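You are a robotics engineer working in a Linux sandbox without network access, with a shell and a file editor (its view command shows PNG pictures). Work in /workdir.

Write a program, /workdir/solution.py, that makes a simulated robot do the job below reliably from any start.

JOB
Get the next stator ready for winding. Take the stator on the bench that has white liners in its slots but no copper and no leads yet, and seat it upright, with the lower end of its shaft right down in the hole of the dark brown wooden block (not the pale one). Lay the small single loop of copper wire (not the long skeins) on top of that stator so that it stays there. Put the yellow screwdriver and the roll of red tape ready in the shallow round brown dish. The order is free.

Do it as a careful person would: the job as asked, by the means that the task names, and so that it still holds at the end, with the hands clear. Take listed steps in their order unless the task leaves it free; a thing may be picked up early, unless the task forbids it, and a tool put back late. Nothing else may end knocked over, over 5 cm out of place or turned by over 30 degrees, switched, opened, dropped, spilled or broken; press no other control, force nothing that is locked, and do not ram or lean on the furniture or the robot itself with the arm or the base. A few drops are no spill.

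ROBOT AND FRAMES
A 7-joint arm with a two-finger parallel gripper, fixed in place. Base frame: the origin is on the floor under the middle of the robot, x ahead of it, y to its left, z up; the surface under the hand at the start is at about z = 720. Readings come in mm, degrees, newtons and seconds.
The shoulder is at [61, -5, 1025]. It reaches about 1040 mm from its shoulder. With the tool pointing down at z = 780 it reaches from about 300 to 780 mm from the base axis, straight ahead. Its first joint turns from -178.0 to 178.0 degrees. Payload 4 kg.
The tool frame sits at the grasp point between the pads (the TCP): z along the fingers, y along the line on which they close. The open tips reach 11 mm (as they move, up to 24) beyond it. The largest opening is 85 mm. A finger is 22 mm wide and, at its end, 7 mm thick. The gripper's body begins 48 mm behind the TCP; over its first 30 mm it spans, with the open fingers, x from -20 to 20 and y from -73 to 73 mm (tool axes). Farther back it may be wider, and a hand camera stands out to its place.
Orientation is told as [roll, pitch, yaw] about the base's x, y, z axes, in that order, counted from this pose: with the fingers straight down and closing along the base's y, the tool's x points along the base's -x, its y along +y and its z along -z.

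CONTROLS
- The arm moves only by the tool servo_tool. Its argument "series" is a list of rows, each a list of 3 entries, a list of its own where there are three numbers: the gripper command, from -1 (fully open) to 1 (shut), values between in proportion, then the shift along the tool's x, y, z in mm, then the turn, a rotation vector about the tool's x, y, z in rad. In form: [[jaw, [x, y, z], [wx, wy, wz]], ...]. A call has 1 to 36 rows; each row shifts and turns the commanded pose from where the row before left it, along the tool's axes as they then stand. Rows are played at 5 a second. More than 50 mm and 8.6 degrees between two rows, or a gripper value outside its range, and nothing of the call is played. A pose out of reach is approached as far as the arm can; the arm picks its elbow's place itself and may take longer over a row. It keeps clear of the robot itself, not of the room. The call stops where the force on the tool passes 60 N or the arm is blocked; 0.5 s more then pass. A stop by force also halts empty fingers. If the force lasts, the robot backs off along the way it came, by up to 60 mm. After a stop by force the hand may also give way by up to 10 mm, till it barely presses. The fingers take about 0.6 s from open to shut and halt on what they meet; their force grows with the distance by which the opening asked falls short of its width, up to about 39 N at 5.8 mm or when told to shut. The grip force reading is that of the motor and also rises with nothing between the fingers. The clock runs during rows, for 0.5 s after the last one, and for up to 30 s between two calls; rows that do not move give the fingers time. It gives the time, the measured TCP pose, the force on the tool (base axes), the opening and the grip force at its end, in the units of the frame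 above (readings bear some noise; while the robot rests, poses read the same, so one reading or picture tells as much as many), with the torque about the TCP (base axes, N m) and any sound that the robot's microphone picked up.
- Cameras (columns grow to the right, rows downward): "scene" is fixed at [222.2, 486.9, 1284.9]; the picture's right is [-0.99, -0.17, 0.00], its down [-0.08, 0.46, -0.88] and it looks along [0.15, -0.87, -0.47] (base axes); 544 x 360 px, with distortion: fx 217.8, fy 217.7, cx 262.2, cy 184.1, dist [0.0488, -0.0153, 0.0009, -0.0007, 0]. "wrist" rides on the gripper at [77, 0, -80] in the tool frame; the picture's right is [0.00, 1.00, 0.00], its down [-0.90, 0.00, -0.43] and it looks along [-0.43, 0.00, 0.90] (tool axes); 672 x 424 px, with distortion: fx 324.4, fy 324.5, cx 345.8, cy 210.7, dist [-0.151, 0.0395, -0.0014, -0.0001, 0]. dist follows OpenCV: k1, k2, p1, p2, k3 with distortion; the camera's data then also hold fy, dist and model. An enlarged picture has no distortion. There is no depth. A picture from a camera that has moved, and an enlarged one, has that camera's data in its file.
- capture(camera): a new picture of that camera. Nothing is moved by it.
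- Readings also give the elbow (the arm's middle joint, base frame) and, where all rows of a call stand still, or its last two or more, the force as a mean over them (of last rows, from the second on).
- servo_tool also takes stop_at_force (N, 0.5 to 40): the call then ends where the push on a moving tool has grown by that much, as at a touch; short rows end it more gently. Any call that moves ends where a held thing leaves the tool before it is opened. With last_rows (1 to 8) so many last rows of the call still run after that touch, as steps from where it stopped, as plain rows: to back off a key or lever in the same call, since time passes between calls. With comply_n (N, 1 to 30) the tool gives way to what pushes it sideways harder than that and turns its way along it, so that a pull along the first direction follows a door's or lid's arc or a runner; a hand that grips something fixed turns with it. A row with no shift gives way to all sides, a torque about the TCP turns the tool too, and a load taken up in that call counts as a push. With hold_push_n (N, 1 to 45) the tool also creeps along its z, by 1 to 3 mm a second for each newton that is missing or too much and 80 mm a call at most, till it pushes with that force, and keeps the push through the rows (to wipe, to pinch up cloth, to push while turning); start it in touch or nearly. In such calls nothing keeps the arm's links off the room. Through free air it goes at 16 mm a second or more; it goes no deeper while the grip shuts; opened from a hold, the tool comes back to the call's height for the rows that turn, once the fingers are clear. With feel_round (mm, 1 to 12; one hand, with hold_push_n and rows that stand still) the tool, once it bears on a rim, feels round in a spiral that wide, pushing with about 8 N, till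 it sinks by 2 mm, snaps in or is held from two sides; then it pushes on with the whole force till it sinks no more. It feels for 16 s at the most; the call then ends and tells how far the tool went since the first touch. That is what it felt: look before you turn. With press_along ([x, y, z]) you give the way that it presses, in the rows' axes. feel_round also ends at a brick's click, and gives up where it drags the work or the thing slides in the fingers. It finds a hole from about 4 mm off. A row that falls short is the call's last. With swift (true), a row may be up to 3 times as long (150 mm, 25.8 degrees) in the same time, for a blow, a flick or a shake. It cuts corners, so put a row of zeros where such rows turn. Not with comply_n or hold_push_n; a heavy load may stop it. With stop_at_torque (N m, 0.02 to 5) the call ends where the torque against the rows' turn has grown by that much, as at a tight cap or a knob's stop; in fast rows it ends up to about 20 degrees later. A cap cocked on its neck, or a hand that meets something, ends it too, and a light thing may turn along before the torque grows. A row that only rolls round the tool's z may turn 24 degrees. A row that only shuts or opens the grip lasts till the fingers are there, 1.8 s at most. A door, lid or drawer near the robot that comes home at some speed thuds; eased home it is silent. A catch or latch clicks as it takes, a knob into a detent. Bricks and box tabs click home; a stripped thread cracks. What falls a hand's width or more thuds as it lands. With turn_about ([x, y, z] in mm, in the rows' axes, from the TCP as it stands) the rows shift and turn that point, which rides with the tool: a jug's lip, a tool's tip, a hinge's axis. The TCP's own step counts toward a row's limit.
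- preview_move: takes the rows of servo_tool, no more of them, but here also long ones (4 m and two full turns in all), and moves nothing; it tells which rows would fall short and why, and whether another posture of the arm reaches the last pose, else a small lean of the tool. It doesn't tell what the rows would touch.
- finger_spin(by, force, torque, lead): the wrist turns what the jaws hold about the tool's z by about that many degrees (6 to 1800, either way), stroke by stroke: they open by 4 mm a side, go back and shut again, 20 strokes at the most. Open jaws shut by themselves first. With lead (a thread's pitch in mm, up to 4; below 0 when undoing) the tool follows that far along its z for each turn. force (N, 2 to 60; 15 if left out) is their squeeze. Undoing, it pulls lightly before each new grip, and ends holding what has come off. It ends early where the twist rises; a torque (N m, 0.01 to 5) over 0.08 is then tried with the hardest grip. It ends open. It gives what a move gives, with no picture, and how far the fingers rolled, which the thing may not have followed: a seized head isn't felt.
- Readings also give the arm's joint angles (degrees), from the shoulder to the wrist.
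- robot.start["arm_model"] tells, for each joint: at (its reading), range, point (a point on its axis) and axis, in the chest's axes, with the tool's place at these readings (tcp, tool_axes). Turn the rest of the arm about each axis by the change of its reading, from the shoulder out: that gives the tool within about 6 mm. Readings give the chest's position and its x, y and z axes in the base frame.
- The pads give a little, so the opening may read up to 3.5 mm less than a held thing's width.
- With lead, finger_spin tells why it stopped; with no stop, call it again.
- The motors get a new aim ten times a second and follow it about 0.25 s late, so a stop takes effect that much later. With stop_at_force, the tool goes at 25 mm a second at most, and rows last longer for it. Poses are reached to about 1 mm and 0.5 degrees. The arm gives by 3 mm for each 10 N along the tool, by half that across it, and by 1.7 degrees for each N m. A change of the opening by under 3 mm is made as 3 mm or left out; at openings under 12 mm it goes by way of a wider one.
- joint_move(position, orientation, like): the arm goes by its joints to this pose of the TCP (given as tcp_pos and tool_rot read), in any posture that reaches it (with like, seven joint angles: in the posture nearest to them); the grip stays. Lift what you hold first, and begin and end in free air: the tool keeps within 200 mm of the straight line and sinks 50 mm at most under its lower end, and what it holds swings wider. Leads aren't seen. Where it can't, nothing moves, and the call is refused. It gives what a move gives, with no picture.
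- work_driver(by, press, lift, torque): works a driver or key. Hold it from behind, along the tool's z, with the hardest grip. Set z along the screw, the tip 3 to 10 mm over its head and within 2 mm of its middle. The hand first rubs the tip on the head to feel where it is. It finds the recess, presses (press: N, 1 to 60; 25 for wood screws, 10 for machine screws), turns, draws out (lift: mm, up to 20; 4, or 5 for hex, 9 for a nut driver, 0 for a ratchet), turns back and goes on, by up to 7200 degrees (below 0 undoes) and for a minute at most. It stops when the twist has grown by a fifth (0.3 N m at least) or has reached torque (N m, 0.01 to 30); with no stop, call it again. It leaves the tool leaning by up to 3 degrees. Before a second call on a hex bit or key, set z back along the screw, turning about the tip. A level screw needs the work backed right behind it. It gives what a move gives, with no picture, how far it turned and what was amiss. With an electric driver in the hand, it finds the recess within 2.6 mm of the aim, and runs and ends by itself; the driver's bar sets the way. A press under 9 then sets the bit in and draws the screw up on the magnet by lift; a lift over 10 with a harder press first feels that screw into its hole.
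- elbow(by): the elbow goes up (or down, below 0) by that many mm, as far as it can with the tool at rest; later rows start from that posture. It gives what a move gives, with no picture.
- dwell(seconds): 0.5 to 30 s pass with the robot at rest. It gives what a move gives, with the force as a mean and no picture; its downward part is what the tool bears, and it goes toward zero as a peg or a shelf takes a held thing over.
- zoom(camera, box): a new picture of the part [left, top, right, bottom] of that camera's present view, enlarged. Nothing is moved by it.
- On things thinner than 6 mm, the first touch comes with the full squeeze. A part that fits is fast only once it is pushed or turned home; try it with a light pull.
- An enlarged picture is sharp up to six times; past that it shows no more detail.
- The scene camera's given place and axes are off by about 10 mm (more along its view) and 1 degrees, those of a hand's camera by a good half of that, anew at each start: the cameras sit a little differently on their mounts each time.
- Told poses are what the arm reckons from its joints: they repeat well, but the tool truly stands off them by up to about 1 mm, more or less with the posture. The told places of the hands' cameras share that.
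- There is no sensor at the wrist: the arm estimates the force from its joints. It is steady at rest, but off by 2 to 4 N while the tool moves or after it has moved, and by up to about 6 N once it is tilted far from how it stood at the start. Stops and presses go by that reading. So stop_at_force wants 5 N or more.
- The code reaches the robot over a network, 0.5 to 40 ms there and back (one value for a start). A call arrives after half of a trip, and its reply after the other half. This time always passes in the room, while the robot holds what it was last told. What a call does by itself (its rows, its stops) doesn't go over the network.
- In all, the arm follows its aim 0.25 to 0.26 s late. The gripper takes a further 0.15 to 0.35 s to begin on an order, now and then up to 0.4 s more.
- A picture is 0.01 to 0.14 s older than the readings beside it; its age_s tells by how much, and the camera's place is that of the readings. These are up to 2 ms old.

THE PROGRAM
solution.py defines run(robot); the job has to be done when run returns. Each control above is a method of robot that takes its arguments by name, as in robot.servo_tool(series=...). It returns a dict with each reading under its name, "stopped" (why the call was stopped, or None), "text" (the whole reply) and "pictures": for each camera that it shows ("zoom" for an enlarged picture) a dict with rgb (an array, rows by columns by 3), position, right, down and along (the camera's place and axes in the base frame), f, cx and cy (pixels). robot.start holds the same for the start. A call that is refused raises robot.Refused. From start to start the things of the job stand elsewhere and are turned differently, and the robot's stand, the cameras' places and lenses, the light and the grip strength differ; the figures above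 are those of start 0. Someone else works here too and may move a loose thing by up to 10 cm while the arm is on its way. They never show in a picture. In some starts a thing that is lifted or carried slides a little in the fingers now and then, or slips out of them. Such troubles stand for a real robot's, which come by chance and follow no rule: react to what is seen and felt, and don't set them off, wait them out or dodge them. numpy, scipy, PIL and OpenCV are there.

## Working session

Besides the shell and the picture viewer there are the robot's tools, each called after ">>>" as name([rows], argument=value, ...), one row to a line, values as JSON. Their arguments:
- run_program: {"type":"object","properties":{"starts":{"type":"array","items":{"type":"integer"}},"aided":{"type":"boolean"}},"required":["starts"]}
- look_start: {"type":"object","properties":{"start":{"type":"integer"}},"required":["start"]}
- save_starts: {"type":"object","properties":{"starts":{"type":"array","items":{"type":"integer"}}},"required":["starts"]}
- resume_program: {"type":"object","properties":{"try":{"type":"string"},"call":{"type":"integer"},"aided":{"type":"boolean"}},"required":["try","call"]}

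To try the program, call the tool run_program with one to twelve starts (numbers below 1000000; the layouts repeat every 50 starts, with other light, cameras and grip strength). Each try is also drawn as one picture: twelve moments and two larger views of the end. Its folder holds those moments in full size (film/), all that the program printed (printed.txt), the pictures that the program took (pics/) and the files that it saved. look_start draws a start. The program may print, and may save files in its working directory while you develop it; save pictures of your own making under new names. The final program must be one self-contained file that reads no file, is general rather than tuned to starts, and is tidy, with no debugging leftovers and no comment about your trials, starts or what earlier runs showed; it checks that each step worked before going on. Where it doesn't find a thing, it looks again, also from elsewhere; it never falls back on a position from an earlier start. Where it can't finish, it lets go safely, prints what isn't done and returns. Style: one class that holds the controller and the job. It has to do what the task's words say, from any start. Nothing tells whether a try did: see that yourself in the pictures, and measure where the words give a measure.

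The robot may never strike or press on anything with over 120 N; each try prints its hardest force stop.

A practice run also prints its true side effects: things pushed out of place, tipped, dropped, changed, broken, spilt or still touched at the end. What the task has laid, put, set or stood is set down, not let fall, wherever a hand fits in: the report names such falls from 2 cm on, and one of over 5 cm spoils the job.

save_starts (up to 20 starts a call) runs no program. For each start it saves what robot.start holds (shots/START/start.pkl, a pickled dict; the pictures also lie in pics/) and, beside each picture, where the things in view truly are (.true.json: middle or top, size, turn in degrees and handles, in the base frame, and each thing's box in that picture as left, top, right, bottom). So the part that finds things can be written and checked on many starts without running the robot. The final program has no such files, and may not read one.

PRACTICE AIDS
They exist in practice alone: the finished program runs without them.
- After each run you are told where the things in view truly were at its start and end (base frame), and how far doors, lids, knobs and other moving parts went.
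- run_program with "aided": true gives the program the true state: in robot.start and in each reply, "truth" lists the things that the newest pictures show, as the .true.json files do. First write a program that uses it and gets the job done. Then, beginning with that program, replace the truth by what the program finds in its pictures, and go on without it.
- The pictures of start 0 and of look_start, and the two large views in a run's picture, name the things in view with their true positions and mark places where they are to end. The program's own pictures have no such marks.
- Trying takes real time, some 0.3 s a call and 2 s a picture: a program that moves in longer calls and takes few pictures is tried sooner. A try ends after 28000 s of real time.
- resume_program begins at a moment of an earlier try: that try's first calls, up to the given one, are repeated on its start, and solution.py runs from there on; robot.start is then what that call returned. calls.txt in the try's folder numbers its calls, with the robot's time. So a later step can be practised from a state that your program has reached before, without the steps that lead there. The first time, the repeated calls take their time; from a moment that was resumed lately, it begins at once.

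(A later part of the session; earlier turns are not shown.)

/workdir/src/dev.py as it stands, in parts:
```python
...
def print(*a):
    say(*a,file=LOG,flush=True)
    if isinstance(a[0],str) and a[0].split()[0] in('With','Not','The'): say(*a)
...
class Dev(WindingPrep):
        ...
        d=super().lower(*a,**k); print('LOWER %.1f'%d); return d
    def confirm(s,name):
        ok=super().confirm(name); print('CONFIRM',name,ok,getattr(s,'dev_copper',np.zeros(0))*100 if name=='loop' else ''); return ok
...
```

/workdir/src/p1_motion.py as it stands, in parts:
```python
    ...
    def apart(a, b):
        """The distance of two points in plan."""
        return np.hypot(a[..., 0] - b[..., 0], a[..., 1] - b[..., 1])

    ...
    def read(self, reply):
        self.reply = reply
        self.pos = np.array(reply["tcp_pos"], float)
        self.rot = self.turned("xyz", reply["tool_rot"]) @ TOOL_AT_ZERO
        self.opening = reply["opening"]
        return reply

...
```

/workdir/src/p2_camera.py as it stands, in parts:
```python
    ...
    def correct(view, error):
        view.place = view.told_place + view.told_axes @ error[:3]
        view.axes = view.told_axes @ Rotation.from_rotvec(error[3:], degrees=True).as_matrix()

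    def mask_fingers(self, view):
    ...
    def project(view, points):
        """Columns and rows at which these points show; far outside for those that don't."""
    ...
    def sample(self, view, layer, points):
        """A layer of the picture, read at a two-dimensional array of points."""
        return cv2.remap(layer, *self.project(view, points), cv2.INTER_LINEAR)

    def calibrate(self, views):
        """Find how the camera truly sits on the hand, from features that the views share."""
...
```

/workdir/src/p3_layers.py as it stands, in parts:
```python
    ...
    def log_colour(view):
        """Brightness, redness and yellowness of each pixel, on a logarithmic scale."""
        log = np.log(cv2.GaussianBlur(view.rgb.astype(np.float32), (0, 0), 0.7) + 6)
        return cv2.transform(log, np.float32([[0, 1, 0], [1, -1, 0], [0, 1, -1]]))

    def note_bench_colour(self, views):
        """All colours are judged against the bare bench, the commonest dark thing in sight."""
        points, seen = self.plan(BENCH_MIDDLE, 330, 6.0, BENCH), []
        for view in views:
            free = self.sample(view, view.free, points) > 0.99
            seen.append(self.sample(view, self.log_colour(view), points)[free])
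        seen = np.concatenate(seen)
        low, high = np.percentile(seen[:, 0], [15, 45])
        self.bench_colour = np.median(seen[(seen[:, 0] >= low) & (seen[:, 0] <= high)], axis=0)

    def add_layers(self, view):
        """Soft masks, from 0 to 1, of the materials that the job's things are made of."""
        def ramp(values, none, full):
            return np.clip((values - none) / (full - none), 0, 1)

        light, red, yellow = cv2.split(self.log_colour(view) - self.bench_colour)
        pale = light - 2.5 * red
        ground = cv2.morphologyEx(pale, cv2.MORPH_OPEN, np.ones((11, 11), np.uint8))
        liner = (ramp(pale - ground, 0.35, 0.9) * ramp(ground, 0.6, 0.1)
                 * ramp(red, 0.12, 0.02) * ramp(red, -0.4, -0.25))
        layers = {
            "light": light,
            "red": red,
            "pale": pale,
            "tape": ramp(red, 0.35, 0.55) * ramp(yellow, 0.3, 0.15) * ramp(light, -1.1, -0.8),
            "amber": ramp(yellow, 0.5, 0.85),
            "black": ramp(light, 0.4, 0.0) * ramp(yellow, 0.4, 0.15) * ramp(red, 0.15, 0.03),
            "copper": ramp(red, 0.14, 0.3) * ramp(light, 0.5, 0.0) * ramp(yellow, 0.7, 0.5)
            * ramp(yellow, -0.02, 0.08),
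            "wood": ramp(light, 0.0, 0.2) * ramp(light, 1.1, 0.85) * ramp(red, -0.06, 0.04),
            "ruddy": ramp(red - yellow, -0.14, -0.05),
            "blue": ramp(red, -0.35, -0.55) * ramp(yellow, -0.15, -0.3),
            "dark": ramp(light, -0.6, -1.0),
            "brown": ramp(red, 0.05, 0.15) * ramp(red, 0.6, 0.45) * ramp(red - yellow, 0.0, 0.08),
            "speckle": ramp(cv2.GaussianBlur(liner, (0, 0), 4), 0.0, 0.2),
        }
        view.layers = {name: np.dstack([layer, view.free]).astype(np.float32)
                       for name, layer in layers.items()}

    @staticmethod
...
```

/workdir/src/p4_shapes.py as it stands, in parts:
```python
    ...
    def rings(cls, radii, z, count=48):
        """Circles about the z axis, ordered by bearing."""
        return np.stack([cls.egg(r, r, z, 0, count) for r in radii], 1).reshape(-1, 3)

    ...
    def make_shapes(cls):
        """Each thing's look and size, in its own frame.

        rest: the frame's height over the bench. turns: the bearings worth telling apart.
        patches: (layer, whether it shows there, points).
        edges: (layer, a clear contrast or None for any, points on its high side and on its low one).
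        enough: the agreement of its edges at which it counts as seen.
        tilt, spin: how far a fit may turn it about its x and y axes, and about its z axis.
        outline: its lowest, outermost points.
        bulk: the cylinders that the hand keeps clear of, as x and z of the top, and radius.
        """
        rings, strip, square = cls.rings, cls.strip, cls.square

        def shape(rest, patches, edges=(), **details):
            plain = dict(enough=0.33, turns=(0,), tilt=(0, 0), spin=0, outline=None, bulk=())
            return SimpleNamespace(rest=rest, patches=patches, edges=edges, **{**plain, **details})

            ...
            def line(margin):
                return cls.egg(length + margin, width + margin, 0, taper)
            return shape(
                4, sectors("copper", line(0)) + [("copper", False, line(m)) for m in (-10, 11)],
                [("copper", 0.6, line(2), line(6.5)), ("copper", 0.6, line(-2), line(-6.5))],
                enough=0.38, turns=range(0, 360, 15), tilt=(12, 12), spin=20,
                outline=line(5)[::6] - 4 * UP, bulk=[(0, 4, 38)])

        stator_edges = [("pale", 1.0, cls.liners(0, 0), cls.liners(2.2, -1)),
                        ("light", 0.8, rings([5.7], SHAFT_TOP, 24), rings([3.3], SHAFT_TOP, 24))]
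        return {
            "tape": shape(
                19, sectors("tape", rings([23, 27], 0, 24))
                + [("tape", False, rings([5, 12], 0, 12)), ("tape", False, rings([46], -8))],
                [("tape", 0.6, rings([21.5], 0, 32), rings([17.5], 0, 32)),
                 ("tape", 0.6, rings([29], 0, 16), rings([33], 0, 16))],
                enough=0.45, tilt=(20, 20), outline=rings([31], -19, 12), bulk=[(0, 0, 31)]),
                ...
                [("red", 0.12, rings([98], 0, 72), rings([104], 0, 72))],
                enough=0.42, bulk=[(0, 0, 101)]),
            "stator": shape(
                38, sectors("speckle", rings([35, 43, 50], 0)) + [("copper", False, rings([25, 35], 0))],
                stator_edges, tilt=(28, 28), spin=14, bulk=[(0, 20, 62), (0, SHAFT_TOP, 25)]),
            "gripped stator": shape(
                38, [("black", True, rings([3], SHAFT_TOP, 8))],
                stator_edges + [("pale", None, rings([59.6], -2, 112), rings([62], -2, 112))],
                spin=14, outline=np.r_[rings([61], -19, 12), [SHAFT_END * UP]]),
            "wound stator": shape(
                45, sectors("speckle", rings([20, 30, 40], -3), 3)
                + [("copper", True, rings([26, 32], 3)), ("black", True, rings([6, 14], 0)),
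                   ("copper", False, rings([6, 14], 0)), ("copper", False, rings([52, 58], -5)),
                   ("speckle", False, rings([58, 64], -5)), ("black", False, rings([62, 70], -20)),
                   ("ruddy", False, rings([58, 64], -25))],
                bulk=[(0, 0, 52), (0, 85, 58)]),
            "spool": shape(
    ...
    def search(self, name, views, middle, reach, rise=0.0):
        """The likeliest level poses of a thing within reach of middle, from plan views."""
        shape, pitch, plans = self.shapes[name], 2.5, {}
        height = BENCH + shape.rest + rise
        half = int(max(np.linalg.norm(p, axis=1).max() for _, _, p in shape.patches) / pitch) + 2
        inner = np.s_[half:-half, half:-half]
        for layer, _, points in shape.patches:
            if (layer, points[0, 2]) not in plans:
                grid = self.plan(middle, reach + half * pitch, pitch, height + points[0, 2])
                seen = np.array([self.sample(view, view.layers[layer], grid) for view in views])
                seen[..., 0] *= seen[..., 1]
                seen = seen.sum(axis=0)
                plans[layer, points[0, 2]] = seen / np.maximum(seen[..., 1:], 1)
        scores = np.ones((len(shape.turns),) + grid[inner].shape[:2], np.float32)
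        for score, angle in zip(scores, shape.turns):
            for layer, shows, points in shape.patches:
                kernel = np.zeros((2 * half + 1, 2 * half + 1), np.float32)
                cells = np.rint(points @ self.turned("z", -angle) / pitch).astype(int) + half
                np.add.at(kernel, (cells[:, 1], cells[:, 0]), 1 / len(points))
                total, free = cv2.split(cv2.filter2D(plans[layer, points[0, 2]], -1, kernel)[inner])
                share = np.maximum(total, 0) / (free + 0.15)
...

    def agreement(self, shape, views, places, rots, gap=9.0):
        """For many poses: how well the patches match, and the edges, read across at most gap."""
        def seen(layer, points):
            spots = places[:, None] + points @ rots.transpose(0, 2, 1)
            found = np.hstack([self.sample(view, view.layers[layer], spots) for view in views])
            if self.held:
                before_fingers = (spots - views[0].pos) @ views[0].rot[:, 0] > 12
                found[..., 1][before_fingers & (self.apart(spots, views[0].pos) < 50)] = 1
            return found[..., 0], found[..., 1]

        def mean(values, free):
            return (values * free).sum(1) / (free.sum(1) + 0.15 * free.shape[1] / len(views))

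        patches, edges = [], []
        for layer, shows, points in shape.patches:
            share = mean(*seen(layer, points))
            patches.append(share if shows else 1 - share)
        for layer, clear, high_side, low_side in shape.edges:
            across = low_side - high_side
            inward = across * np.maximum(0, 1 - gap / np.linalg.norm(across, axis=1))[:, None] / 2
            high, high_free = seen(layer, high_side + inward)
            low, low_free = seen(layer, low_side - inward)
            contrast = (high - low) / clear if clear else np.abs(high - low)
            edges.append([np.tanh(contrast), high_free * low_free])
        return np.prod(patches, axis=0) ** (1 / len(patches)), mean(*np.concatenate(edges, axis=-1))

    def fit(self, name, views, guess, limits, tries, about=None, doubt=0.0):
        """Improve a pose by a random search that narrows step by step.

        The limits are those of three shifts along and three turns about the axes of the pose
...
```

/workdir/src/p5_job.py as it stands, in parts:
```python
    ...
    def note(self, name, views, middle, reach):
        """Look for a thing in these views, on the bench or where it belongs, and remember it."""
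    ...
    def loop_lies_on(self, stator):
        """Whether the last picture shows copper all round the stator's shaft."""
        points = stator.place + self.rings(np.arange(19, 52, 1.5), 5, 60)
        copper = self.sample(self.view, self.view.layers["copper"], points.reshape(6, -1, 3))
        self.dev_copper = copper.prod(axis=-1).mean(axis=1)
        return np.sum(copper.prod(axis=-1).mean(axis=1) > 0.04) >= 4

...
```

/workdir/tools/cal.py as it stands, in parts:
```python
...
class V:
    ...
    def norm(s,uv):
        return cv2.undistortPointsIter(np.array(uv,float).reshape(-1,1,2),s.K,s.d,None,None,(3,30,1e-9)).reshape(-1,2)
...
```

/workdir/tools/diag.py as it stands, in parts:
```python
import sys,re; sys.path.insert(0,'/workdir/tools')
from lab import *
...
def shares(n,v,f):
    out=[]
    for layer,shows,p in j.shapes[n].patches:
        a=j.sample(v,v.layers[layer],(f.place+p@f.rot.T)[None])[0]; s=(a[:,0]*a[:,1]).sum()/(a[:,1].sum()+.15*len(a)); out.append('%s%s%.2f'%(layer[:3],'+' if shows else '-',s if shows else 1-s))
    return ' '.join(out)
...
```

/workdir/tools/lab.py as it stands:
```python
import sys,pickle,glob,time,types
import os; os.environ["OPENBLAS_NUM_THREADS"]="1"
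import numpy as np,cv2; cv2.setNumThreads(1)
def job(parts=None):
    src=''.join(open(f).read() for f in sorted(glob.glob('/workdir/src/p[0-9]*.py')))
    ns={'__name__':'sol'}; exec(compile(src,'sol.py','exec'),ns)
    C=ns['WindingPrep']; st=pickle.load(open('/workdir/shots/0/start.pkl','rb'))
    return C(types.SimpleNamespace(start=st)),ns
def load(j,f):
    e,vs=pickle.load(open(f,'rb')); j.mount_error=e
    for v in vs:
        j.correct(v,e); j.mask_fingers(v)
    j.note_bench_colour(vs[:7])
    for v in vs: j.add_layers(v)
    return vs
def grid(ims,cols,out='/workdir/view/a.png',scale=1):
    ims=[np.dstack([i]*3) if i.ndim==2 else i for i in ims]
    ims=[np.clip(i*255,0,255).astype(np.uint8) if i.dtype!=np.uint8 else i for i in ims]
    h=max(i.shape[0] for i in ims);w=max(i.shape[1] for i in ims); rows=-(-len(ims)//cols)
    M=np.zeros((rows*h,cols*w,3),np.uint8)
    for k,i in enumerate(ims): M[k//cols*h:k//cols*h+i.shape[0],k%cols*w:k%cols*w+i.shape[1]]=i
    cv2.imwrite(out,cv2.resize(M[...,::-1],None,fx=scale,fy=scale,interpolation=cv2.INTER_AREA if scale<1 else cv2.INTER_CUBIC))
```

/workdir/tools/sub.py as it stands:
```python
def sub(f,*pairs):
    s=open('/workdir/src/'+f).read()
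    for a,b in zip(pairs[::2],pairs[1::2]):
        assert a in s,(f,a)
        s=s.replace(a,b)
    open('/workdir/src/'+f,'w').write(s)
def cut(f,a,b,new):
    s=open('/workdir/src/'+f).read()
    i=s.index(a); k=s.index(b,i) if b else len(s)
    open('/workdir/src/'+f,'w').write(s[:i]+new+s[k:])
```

View /workdir/view/a.png

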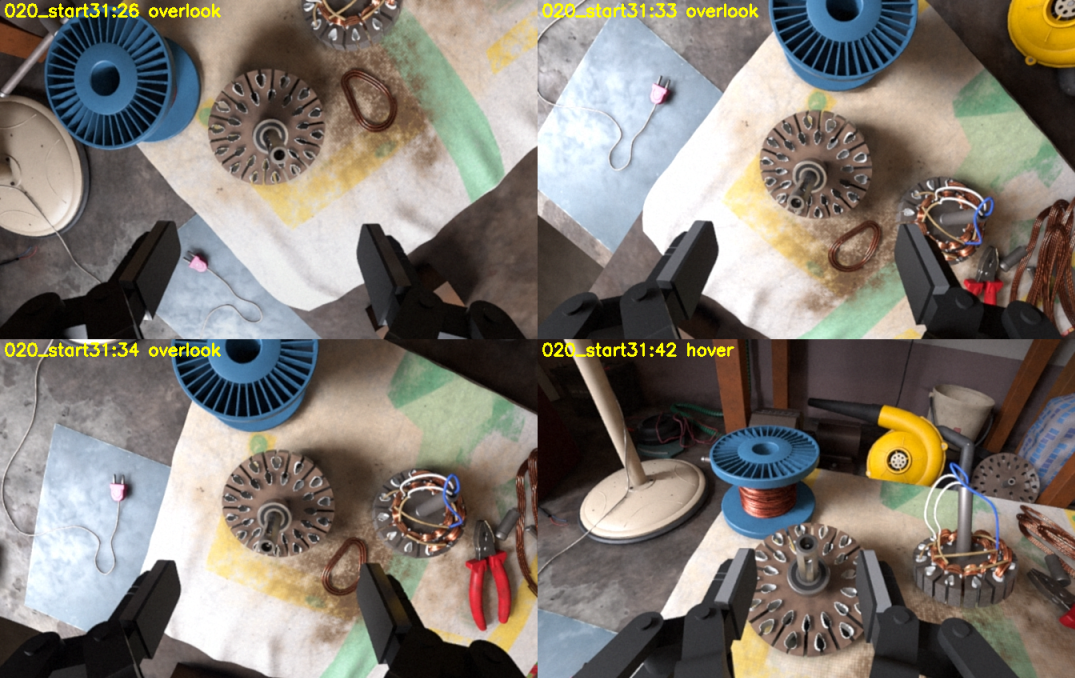

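```bash
cd /workdir && python3 - <<'E'
import sys; sys.path.insert(0,'/workdir/tools')
from sub import *
sub('p2_camera.py','''        """A layer of the picture, read at a two-dimensional array of points."""
        return cv2.remap(layer, *self.project(view, points), cv2.INTER_LINEAR)''','''        """A layer of the picture at a two-dimensional array of points, and how far each is in sight."""
        pixels = self.project(view, points)
        return [cv2.remap(image, *pixels, cv2.INTER_LINEAR) for image in (layer, view.free)]''')
sub('p3_layers.py','''            free = self.sample(view, view.free, points) > 0.99
            seen.append(self.sample(view, self.log_colour(view), points)[free])''','''            colours, free = self.sample(view, self.log_colour(view), points)
            seen.append(colours[free > 0.99])''','        layers = {\n','        view.layers = {\n','''        view.layers = {name: np.dstack([layer, view.free]).astype(np.float32)
                       for name, layer in layers.items()}
''','','ramp(pale - ground, 0.35, 0.9)','ramp(pale - ground, 0.28, 0.75)')
sub('p4_shapes.py','''                seen = np.array([self.sample(view, view.layers[layer], grid) for view in views])
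                seen[..., 0] *= seen[..., 1]
                seen = seen.sum(axis=0)
''','''                samples = (self.sample(view, view.layers[layer], grid) for view in views)
                seen = sum(np.dstack([values * free, free]) for values, free in samples)
''','("pale", 1.0, cls.liners','("pale", 0.7, cls.liners',
'plain = dict(enough=0.33, ','plain = dict(enough=0.33, sight=0, ',
'''        tilt, spin: how far''','''        sight: the share of its edges that has to be in sight to agree fully.
        tilt, spin: how far''',
'''                spin=14, outline=np.r_[''','''                sight=0.6, spin=14, outline=np.r_[''')
cut('p4_shapes.py','    def agreement','    def fit','''    def agreement(self, shape, views, places, rots, gap=9.0):
        """For many poses: how well the patches match, and the edges, read across at most gap."""
        def seen(view, layer, points):
            spots = places[:, None] + points @ rots.transpose(0, 2, 1)
            values, free = self.sample(view, view.layers[layer], spots)
            if self.held:
                before_fingers = (spots - view.pos) @ view.rot[:, 0] > 12
                free[before_fingers & (self.apart(spots, view.pos) < 50)] = 1
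            return values, free

        def tally(values, free):
            return np.array([(values * free).sum(1), free.sum(1) + 0.15 * free.shape[1] / len(views)])

        patches, edges = 1.0, 0.0
        for layer, shows, points in shape.patches:
            total, weight = sum(tally(*seen(view, layer, points)) for view in views)
            patches = patches * (total / weight if shows else 1 - total / weight)
        for layer, clear, high_side, low_side in shape.edges:
            across = low_side - high_side
            inward = across * np.maximum(0, 1 - gap / np.linalg.norm(across, axis=1))[:, None] / 2
            for view in views:
                high, high_free = seen(view, layer, high_side + inward)
                low, low_free = seen(view, layer, low_side - inward)
                contrast = (high - low) / clear if clear else np.abs(high - low)
                edges = edges + tally(np.tanh(contrast), high_free * low_free)
        least = shape.sight * sum(len(edge[2]) for edge in shape.edges)
        return patches ** (1 / len(shape.patches)), edges[0] / np.maximum(edges[1], least)

''')
sub('p5_job.py','''        copper = self.sample(self.view, self.view.layers["copper"], points.reshape(6, -1, 3))
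        self.dev_copper = copper.prod(axis=-1).mean(axis=1)
        return np.sum(copper.prod(axis=-1).mean(axis=1) > 0.04) >= 4''','''        copper, free = self.sample(self.view, self.view.layers["copper"], points.reshape(6, -1, 3))
        return np.sum((copper * free).mean(axis=1) > 0.035) >= 4''')
sub('dev.py',"""    def confirm(s,name):""","""    def loop_lies_on(s,st):
        c,f=s.sample(s.view,s.view.layers['copper'],(st.place+s.rings(np.arange(19,52,1.5),5,60)).reshape(6,-1,3)); s.dev_copper=(c*f).mean(1); return super().loop_lies_on(st)
    def confirm(s,name):""")
p='/workdir/tools/diag.py'; s=open(p).read()
s=s.replace("a=j.sample(v,v.layers[layer],(f.place+p@f.rot.T)[None])[0];","a=np.concatenate(j.sample(v,v.layers[layer],(f.place+p@f.rot.T)[None])).T;"); open(p,'w').write(s)
E
cat > /tmp/m.py <<'E'
import sys,resource; sys.path.insert(0,'/workdir/tools')
from lab import *
j,ns=job(); m=lambda t:print(t,resource.getrusage(0).ru_maxrss//1024,'MB',round(time.process_time(),1),'s'); m('start')
e,vs=pickle.load(open('/workdir/runs/020_start30/views.pkl','rb')); vs=vs[:7]
for v in vs: j.correct(v,np.zeros(6)); j.mask_fingers(v)
j.calibrate(vs); m('cal'); j.note_bench_colour(vs)
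for v in vs: j.add_layers(v)
m('layers'); print({k:a.dtype for k,a in v.layers.items() if a.dtype!=np.float32})
for n in ('dish','block','tape','screwdriver','stator','loop'): j.note(n,vs,ns['BENCH_MIDDLE'],500); m(n)
E
python3 /tmp/m.py & python3 /tmp/h2.py stator '020_start3[0-3]' | cut -c1-150; wait
```

```text
start 91 MB 0.4 s
cal 181 MB 2.0 s
layers 223 MB 2.2 s
{}
dish 248 MB 5.6 s
block 248 MB 8.4 s
tape 248 MB 10.3 s
screwdriver 275 MB 17.7 s
stator 278 MB 29.7 s
loop 278 MB 35.2 s
020_start30 15 | [ 0.6 -0.8  1.2] tilt 3.3/3 e0.34 0.34 0.34 p0.87 moved [-2.6 -0.2  3.1] [-0.8  2.9  0.8] 2.3s
020_start30 16 | [-0.3 -0.2  1.4] tilt 0.2/0 e0.24 0.24 0.24 p0.87 moved [-0.3  0.1  0.2] [ 0.3  0.2 -0.2] 2.4s
020_start31 18 | [ 0.1 -0.6  2.1] tilt 5.2/5 e0.47 0.48 0.48 p0.87 moved [-2.8  0.3 15.3] [-1.4  5.2  0.8] 1.9s
020_start31 19 | [ 0.3 -0.6  2.5] tilt 0.5/1 e0.32 0.32 0.32 p0.87 moved [-4.2  0.   1.1] [ 0.6 -0.9  0.2] 2.0s
020_start31 20 | [ 0.6 -0.4  1.2] tilt 17.6/17 e0.47 0.46 0.47 p0.87 moved [-0.5  0.1  1.2] [ 0.   0.1 -0.1] 1.9s
020_start31 21 | [-0.2 -0.8  1.6] tilt 12.8/13 e0.35 0.35 0.35 p0.87 moved [-3.8 -0.4 -2.8] [-0.3 -5.2 -0. ] 2.0s
020_start31 22 | [ 0.3 -0.6  0.9] tilt 9.6/9 e0.35 0.35 0.35 p0.87 moved [-0.   0.3  0.1] [-0.   0.   0.1] 1.9s
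020_start31 23 | [-0.  -0.2  1. ] tilt 9.4/9 e0.32 0.32 0.32 p0.86 moved [-0.1 -0.1 -0.2] [ 0.1 -0.1 -0.3] 1.8s
020_start31 24 | [-0.6  0.7  3.2] tilt 4.6/2 e0.22 0.21 0.22 p0.87 moved [0. 0. 0.] [0. 0. 0.] 1.8s
020_start31 25 | [-1.   2.2  5.3] tilt 9.0/4 e0.23 0.23 0.23 p0.87 moved [-1.7 -1.6 -2.5] [-4.2 -3.3  3.7] 1.9s
020_start31 43 | [ 0.3 -0.3  1.2] tilt 0.7/1 e0.39 0.39 0.39 p0.87 moved [ 0.2  0.5 -0.5] [-0.2 -0.1 -0.1] 2.0s
020_start31 44 | [0.6 0.3 1.4] tilt 0.3/0 e0.27 0.27 0.27 p0.87 moved [ 0.5 -0.1  0.4] [ 0.3  0.1 -0.3] 2.1s
020_start32 15 | [ 0.2 -1.5  1.2] tilt 8.5/9 e0.46 0.46 0.46 p0.87 moved [ 1.2 -0.1  6. ] [ 1.9  8.9 -0.8] 1.8s
020_start32 16 | [-0.3 -0.4  1.4] tilt 1.0/1 e0.34 0.34 0.34 p0.87 moved [0.3 0.3 0.4] [-0.4  0.5 -0.2] 1.8s
020_start33 15 | [-0.9 -0.3  1.9] tilt 6.9/7 e0.50 0.50 0.50 p0.87 moved [ 2.  -0.6  6.1] [ 1.2  6.9 -0.6] 2.1s
020_start33 16 | [-0.4 -0.5  2.5] tilt 2.2/2 e0.30 0.30 0.30 p0.87 moved [-6.  -0.   0.9] [ 0.1 -2.2 -0.3] 2.2s
020_start33 17 | [-1.1 -1.1  2.2] tilt 11.4/11 e0.35 0.35 0.35 p0.87 moved [-3.2 -0.2 -3.2] [ 0.1 -5.   0.1] 2.5s
020_start33 18 | [-1.  -1.   2.4] tilt 15.4/15 e0.37 0.37 0.37 p0.87 moved [-0.8  0.5  0.9] [-0.2 -0.  -0.1] 2.2s
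020_start33 19 | [-0.9 -0.8  1.7] tilt 15.5/16 e0.35 0.35 0.35 p0.87 moved [ 0.1 -0.6 -0. ] [ 0.4 -0.2  0.1] 2.2s
020_start33 20 | [-0.2 -1.2  1. ] tilt 15.3/16 e0.36 0.36 0.36 p0.87 moved [-0.6  0.6 -0.1] [-0.3  0.2 -0.2] 2.2s
020_start33 21 | [0.4 4.7 5.5] tilt 13.7/6 e0.18 0.18 0.18 p0.87 moved [0. 0. 0.] [0. 0. 0.] 2.3s
020_start33 22 | [ 1.2 -2.2  4.6] tilt 13.6/11 e0.19 0.20 0.20 p0.87 moved [0. 0. 0.] [0. 0. 0.] 2.0s
020_start33 26 | [-0.1 -0.4  1.3] tilt 0.6/0 e0.41 0.41 0.41 p0.87 moved [ 0.7 -0.8  1.3] [-0.1 -0.1 -0.1] 1.6s
020_start33 27 | [-1.2 -0.2  1.3] tilt 0.5/0 e0.29 0.29 0.29 p0.87 moved [-0.2  0.1 -0.5] [ 0.1 -0.2  0. ] 0.9s
020_start33 28 | [-0.2 -0.5  0.7] tilt 0.6/0 e0.35 0.35 0.35 p0.87 moved [-5.6 -0.3  1.7] [ 0.1 -0.3  0.3] 1.9s
020_start33 29 | [-0.8 -0.1  1.6] tilt 0.4/0 e0.24 0.24 0.24 p0.87 moved [0.5 0.2 0.6] [-0.4  0.4 -0.2] 2.1s
020_start33 30 | [-0.6 -0.5  1.3] tilt 14.5/15 e0.34 0.34 0.34 p0.87 moved [-0.4 -0.1 -0.9] [ 0.  -0.4 -0.1] 2.2s
020_start33 31 | [-0.9 -0.8  0.6] tilt 14.6/15 e0.36 0.36 0.36 p0.87 moved [-0.2  0.1  0.7] [ 0.2  0.1 -0.1] 2.1s
020_start33 32 | [-0.5 -0.   0.5] tilt 14.6/15 e0.33 0.33 0.33 p0.87 moved [0.  0.  0.1] [-0.1  0.  -0. ] 2.0s
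020_start33 33 | [ 0.1 -0.7  1.3] tilt 14.4/14 e0.36 0.36 0.36 p0.87 moved [-0.1  0.1 -0.2] [ 0.  -0.1 -0.1] 1.9s
020_start33 37 | [-0.7 -0.5  1.3] tilt 0.3/0 e0.39 0.39 0.39 p0.87 moved [ 0.1 -0.4  0.2] [ 0.1 -0.1  0. ] 1.8s
020_start33 38 | [-0.4 -0.2  1.2] tilt 0.4/0 e0.28 0.28 0.28 p0.87 moved [0.2 0.  0.1] [ 0.  -0.  -0.4] 1.8s
```

```bash
cd /workdir; ls; wc -l src/*; cat src/p0_head.py src/p1*.py
```

```text
pics
runs
shots
solution.py
src
start0
tools
view
   33 src/collect.py
   60 src/dev.py
   51 src/p0_head.py
  159 src/p1_motion.py
  108 src/p2_camera.py
   52 src/p3_layers.py
  217 src/p4_shapes.py
  414 src/p5_job.py
 1094 total
"""Get a lined stator ready for winding.

The tape and the screwdriver go into the dish, the stator is seated in the dark block,
and the copper loop is laid on it, round its shaft. Everything is found with the hand's
camera. Lengths are in mm and, unless said otherwise, in the base frame.
"""
from types import SimpleNamespace

import cv2
import numpy as np
from scipy.optimize import least_squares
from scipy.spatial.transform import Rotation

UP = np.array([0.0, 0.0, 1.0])
TOOL_AT_ZERO = np.diag([-1.0, 1.0, -1.0])
BENCH = 720.0
BENCH_MIDDLE, BENCH_REACH = np.array([620.0, -190.0, BENCH]), 500.0
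REST = np.array([520.0, -100.0, 1030.0])    # a place for the hand, high over the bench
POSTURE = [0, 30, 0, 80, 0, 75, 0]          # joint angles with room to move every way
CLUTTER = 48.0                      # the height of the low things on the bench
SHAFT_END, BEARING_TOP, SHAFT_TOP = -38.3, 18.7, 75.7   # along the stator, from its liners
HOLE_DEPTH = 20.0

# Where each thing belongs, and how much higher it lies there than on the bench.
HOMES = {"tape": ("dish", 6), "screwdriver": ("dish", 18), "stator": ("block", 25),
         "loop": ("stator", 66)}

# The bench is looked over from these places: x, y, distance, heading, slant (degrees).
SURVEY = [(430, -430, 420, -45, 10), (420, -40, 420, 0, 10), (700, -120, 400, -70, -5),
          (800, 30, 360, 0, -15), (680, 40, 340, 70, 20)]


class WindingPrep:
    """The arm's controller, its sight and the job."""

    def __init__(self, robot):
        self.robot = robot
        self.jaw = -1.0
        self.read(robot.start)
        lens, arm = robot.start["pictures"]["wrist"], robot.start["arm_model"]
        self.lens_place = self.rot.T @ (np.array(lens["position"]) - self.pos)
        self.lens_along = self.rot.T @ np.array(lens["along"])
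        self.shoulder = np.array(arm["point"][1]) + robot.start["chest position"]
        self.hand_length = np.linalg.norm(np.subtract(arm["tcp"], arm["point"][5]))
        self.mount_error = np.zeros(6)
        self.bench_colour = None
        self.shapes = self.make_shapes()
        self.random = np.random.default_rng(0)
        self.things = {}
        self.held = None
        self.view = None

    # ------------------------------------------------------------------ geometry

    @staticmethod
    def unit(v):
        v = np.asarray(v, float)
        return v / np.linalg.norm(v, axis=-1, keepdims=True)

    @staticmethod
    def level(angle):
        """The level unit vector with this bearing (degrees)."""
        return np.array([np.cos(np.radians(angle)), np.sin(np.radians(angle)), 0.0])

    @staticmethod
    def bearing(v):
        return np.degrees(np.arctan2(v[1], v[0]))

    @staticmethod
    def apart(a, b):
        """The distance of two points in plan."""
        return np.hypot(a[..., 0] - b[..., 0], a[..., 1] - b[..., 1])

    @staticmethod
    def turned(axis, angle):
        return Rotation.from_euler(axis, angle, degrees=True).as_matrix()

    @classmethod
    def swing(cls, a, b):
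        """The shortest rotation that takes unit vector a to unit vector b."""
        normal = np.cross(a, b)
        size = np.linalg.norm(normal)
        return Rotation.from_rotvec(normal * np.arctan2(size, a @ b) / max(size, 1e-9))

    @classmethod
    def pointing(cls, heading, lean=0.0):
        """The tool's axes with the camera's side at this heading and the fingers leaning to it."""
        return cls.turned("z", heading + 180) @ TOOL_AT_ZERO @ cls.turned("y", lean)

    @staticmethod
    def tip_reach(opening):
        """How far the fingertips stand beyond the TCP at this opening."""
        return np.interp(opening, [0, 15, 30, 40, 50, 62, 75, 85],
                         [24.0, 24.3, 23.6, 22.6, 21.0, 18.5, 14.8, 11.0])

    def viewpoint(self, target, distance, heading, slant):
        """The pose whose camera looks at target, slanting from upright towards the fingers."""
        rot = self.pointing(heading, np.degrees(np.arcsin(-self.lens_along[0])) - slant)
        return target - rot @ (self.lens_place + distance * self.lens_along), rot

    # ------------------------------------------------------------------ motion

    def read(self, reply):
        self.reply = reply
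        self.pos = np.array(reply["tcp_pos"], float)
        self.rot = self.turned("xyz", reply["tool_rot"]) @ TOOL_AT_ZERO
        self.opening = reply["opening"]
        return reply

    def split(self, pos, rot, near):
        """The tool's lean from upright (rad), its heading and the last joint's roll (degrees)."""
        lean = self.swing(-UP, rot[:, 2])
        roll = self.bearing(lean.inv().apply(rot[:, 0])) - self.bearing(pos)
        roll = near + (roll - near + 180) % 360 - 180
        return lean.as_rotvec(), roll + self.bearing(pos), roll

    def line(self, start, end, step=45.0, turn=7.0):
        """Poses along a straight line, rolling the way round that the last joint allows."""
        lean0, heading0, roll = self.split(*start, self.reply["joint angles"][6])
        lean1, heading1, _ = self.split(*end, np.clip(roll, -15, 15))
        angle = np.hypot(np.degrees(np.linalg.norm(lean1 - lean0)), heading1 - heading0)
        count = int(np.ceil(max(np.linalg.norm(end[0] - start[0]) / step, angle / turn, 1)))
        return [(start[0] + share * (end[0] - start[0]),
                 Rotation.from_rotvec(lean0 + share * (lean1 - lean0)).as_matrix()
                 @ self.pointing(heading0 + share * (heading1 - heading0)))
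                for share in np.arange(1, count + 1) / count]

    def move(self, pos, rot=None, step=45.0, touch=None):
        """Go straight to a pose. Gives the reason where the robot stopped short, else None."""
        poses = [(self.pos, self.rot)]
        poses += self.line(poses[0], (pos, self.rot if rot is None else rot), step)
        rows = [[self.jaw, (rot0.T @ (pos1 - pos0)).tolist(),
                 Rotation.from_matrix(rot0.T @ rot1).as_rotvec().tolist()]
                for (pos0, rot0), (pos1, rot1) in zip(poses, poses[1:])]
        rows.append([self.jaw, [0, 0, 0], [0, 0, 0]])
        options = {} if touch is None else {"stop_at_force": touch}
        for first in range(0, len(rows), 36):
            if self.read(self.robot.servo_tool(series=rows[first:first + 36], **options))["stopped"]:
                break
        if self.held and "left the tool" in (self.reply["stopped"] or ""):
            self.held.gone = True
        return self.reply["stopped"]

    def go(self, pos, rot=None, step=45.0):
        """A move through free air, which has to arrive."""
        stopped = self.move(pos, rot, step)
        if not stopped and np.linalg.norm(self.pos - pos) > 3:
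            stopped = self.move(pos, rot, step)
        if stopped or np.linalg.norm(self.pos - pos) > 15:
            raise RuntimeError(stopped or "a place was out of reach")

    def grip(self, opening):
        self.jaw = float(np.clip(1 - opening / 42.5, -1, 1))
        self.read(self.robot.servo_tool(series=[[self.jaw, [0, 0, 0], [0, 0, 0]]] * 2))

    def ready_hand(self):
        """Open the hand and, where the arm is wound up close to its joints' ends, bring it round."""
        self.grip(85)
        joints = self.reply["joint angles"]
        if min(joints[1], joints[5] + 20) < -10 or np.abs(joints[0:5:2]).max() > 125:
            self.move(np.r_[self.pos[:2], max(self.pos[2], BENCH + 200)])
            self.move(REST)
            self.read(self.robot.joint_move(position=REST.tolist(), orientation=[0, 0, 180], like=POSTURE))

    # ------------------------------------------------------------------ reach and room

    def stretch(self, pos, rot):
        """The distance from the shoulder to the wrist."""
        return np.linalg.norm(pos - self.hand_length * rot[:, 2] - self.shoulder)

    def gaps(self, points, but=None):
        """How far each point is from the nearest known thing, taken as upright cylinders."""
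        gaps = np.full(len(points), 100.0)
        for name, thing in self.things.items():
            for x, z, radius in self.shapes[name].bulk if name != but else ():
                top = thing.place + thing.rot @ [x, 0, z]
                gaps = np.minimum(gaps, np.maximum(self.apart(points, top) - radius, points[:, 2] - top[2]))
        return gaps

    def hand_points(self, pos, rot):
        """Outer points of the fingers, the gripper's body, the camera and what is held."""
        half = self.opening / 2
        points = np.array([[x, side * y, z] for side in (-1, 1) for x, y, z in (
            (0, half + 8, self.tip_reach(self.opening)), (0, half + 32, -12 - half / 1.5),
            (0, 62 + half / 4, -62), (38, 35, -85), (-38, 35, -85), (-45, 30, -150),
            (100, 45, -75), (60, 45, -60))])
        if self.held:
            outline = self.shapes[self.held.shape].outline
            points = np.r_[points, self.held.place + outline @ self.held.rot.T]
        return pos + points @ rot.T

    def awkwardness(self, pos, rot, but=None):
        """A cost for a pose: hard to reach, close to something, or a long way round to turn to."""
        stretches = [self.stretch(pos + lift * UP, rot) for lift in (0, 60)]
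        _, now, roll = self.split(self.pos, self.rot, self.reply["joint angles"][6])
        _, heading, roll = self.split(pos, rot, np.clip(roll, -15, 15))
        return (4 * max(0, max(stretches) - 690) + 4 * max(0, 290 - min(stretches))
                + 8 * max(0, 20 - self.gaps(self.hand_points(pos, rot), but).min())
                + 0.1 * abs(heading - now) + 0.8 * max(0, abs(roll) - 140))

    def travel(self, pos, rot, step=45.0):
        """Go to a pose as low as is safe: up, across over whatever is in the way, and down."""
        for height in min(self.pos[2], pos[2]) + np.arange(0, 200, 12):
            ends = [(p + max(0, height - p[2]) * UP, r) for p, r in ((self.pos, self.rot), (pos, rot))]
            points = np.concatenate([self.hand_points(*pose) for pose in self.line(*ends, 25, 12)])
            if points[:, 2].min() > BENCH + CLUTTER + 8 and self.gaps(points).min() > 12:
                break
        for pose in ends + [(pos, rot)]:
            if np.linalg.norm(pose[0] - self.pos) > 1.5 or np.abs(pose[1] - self.rot).max() > 0.01:
                self.go(*pose, step)
```

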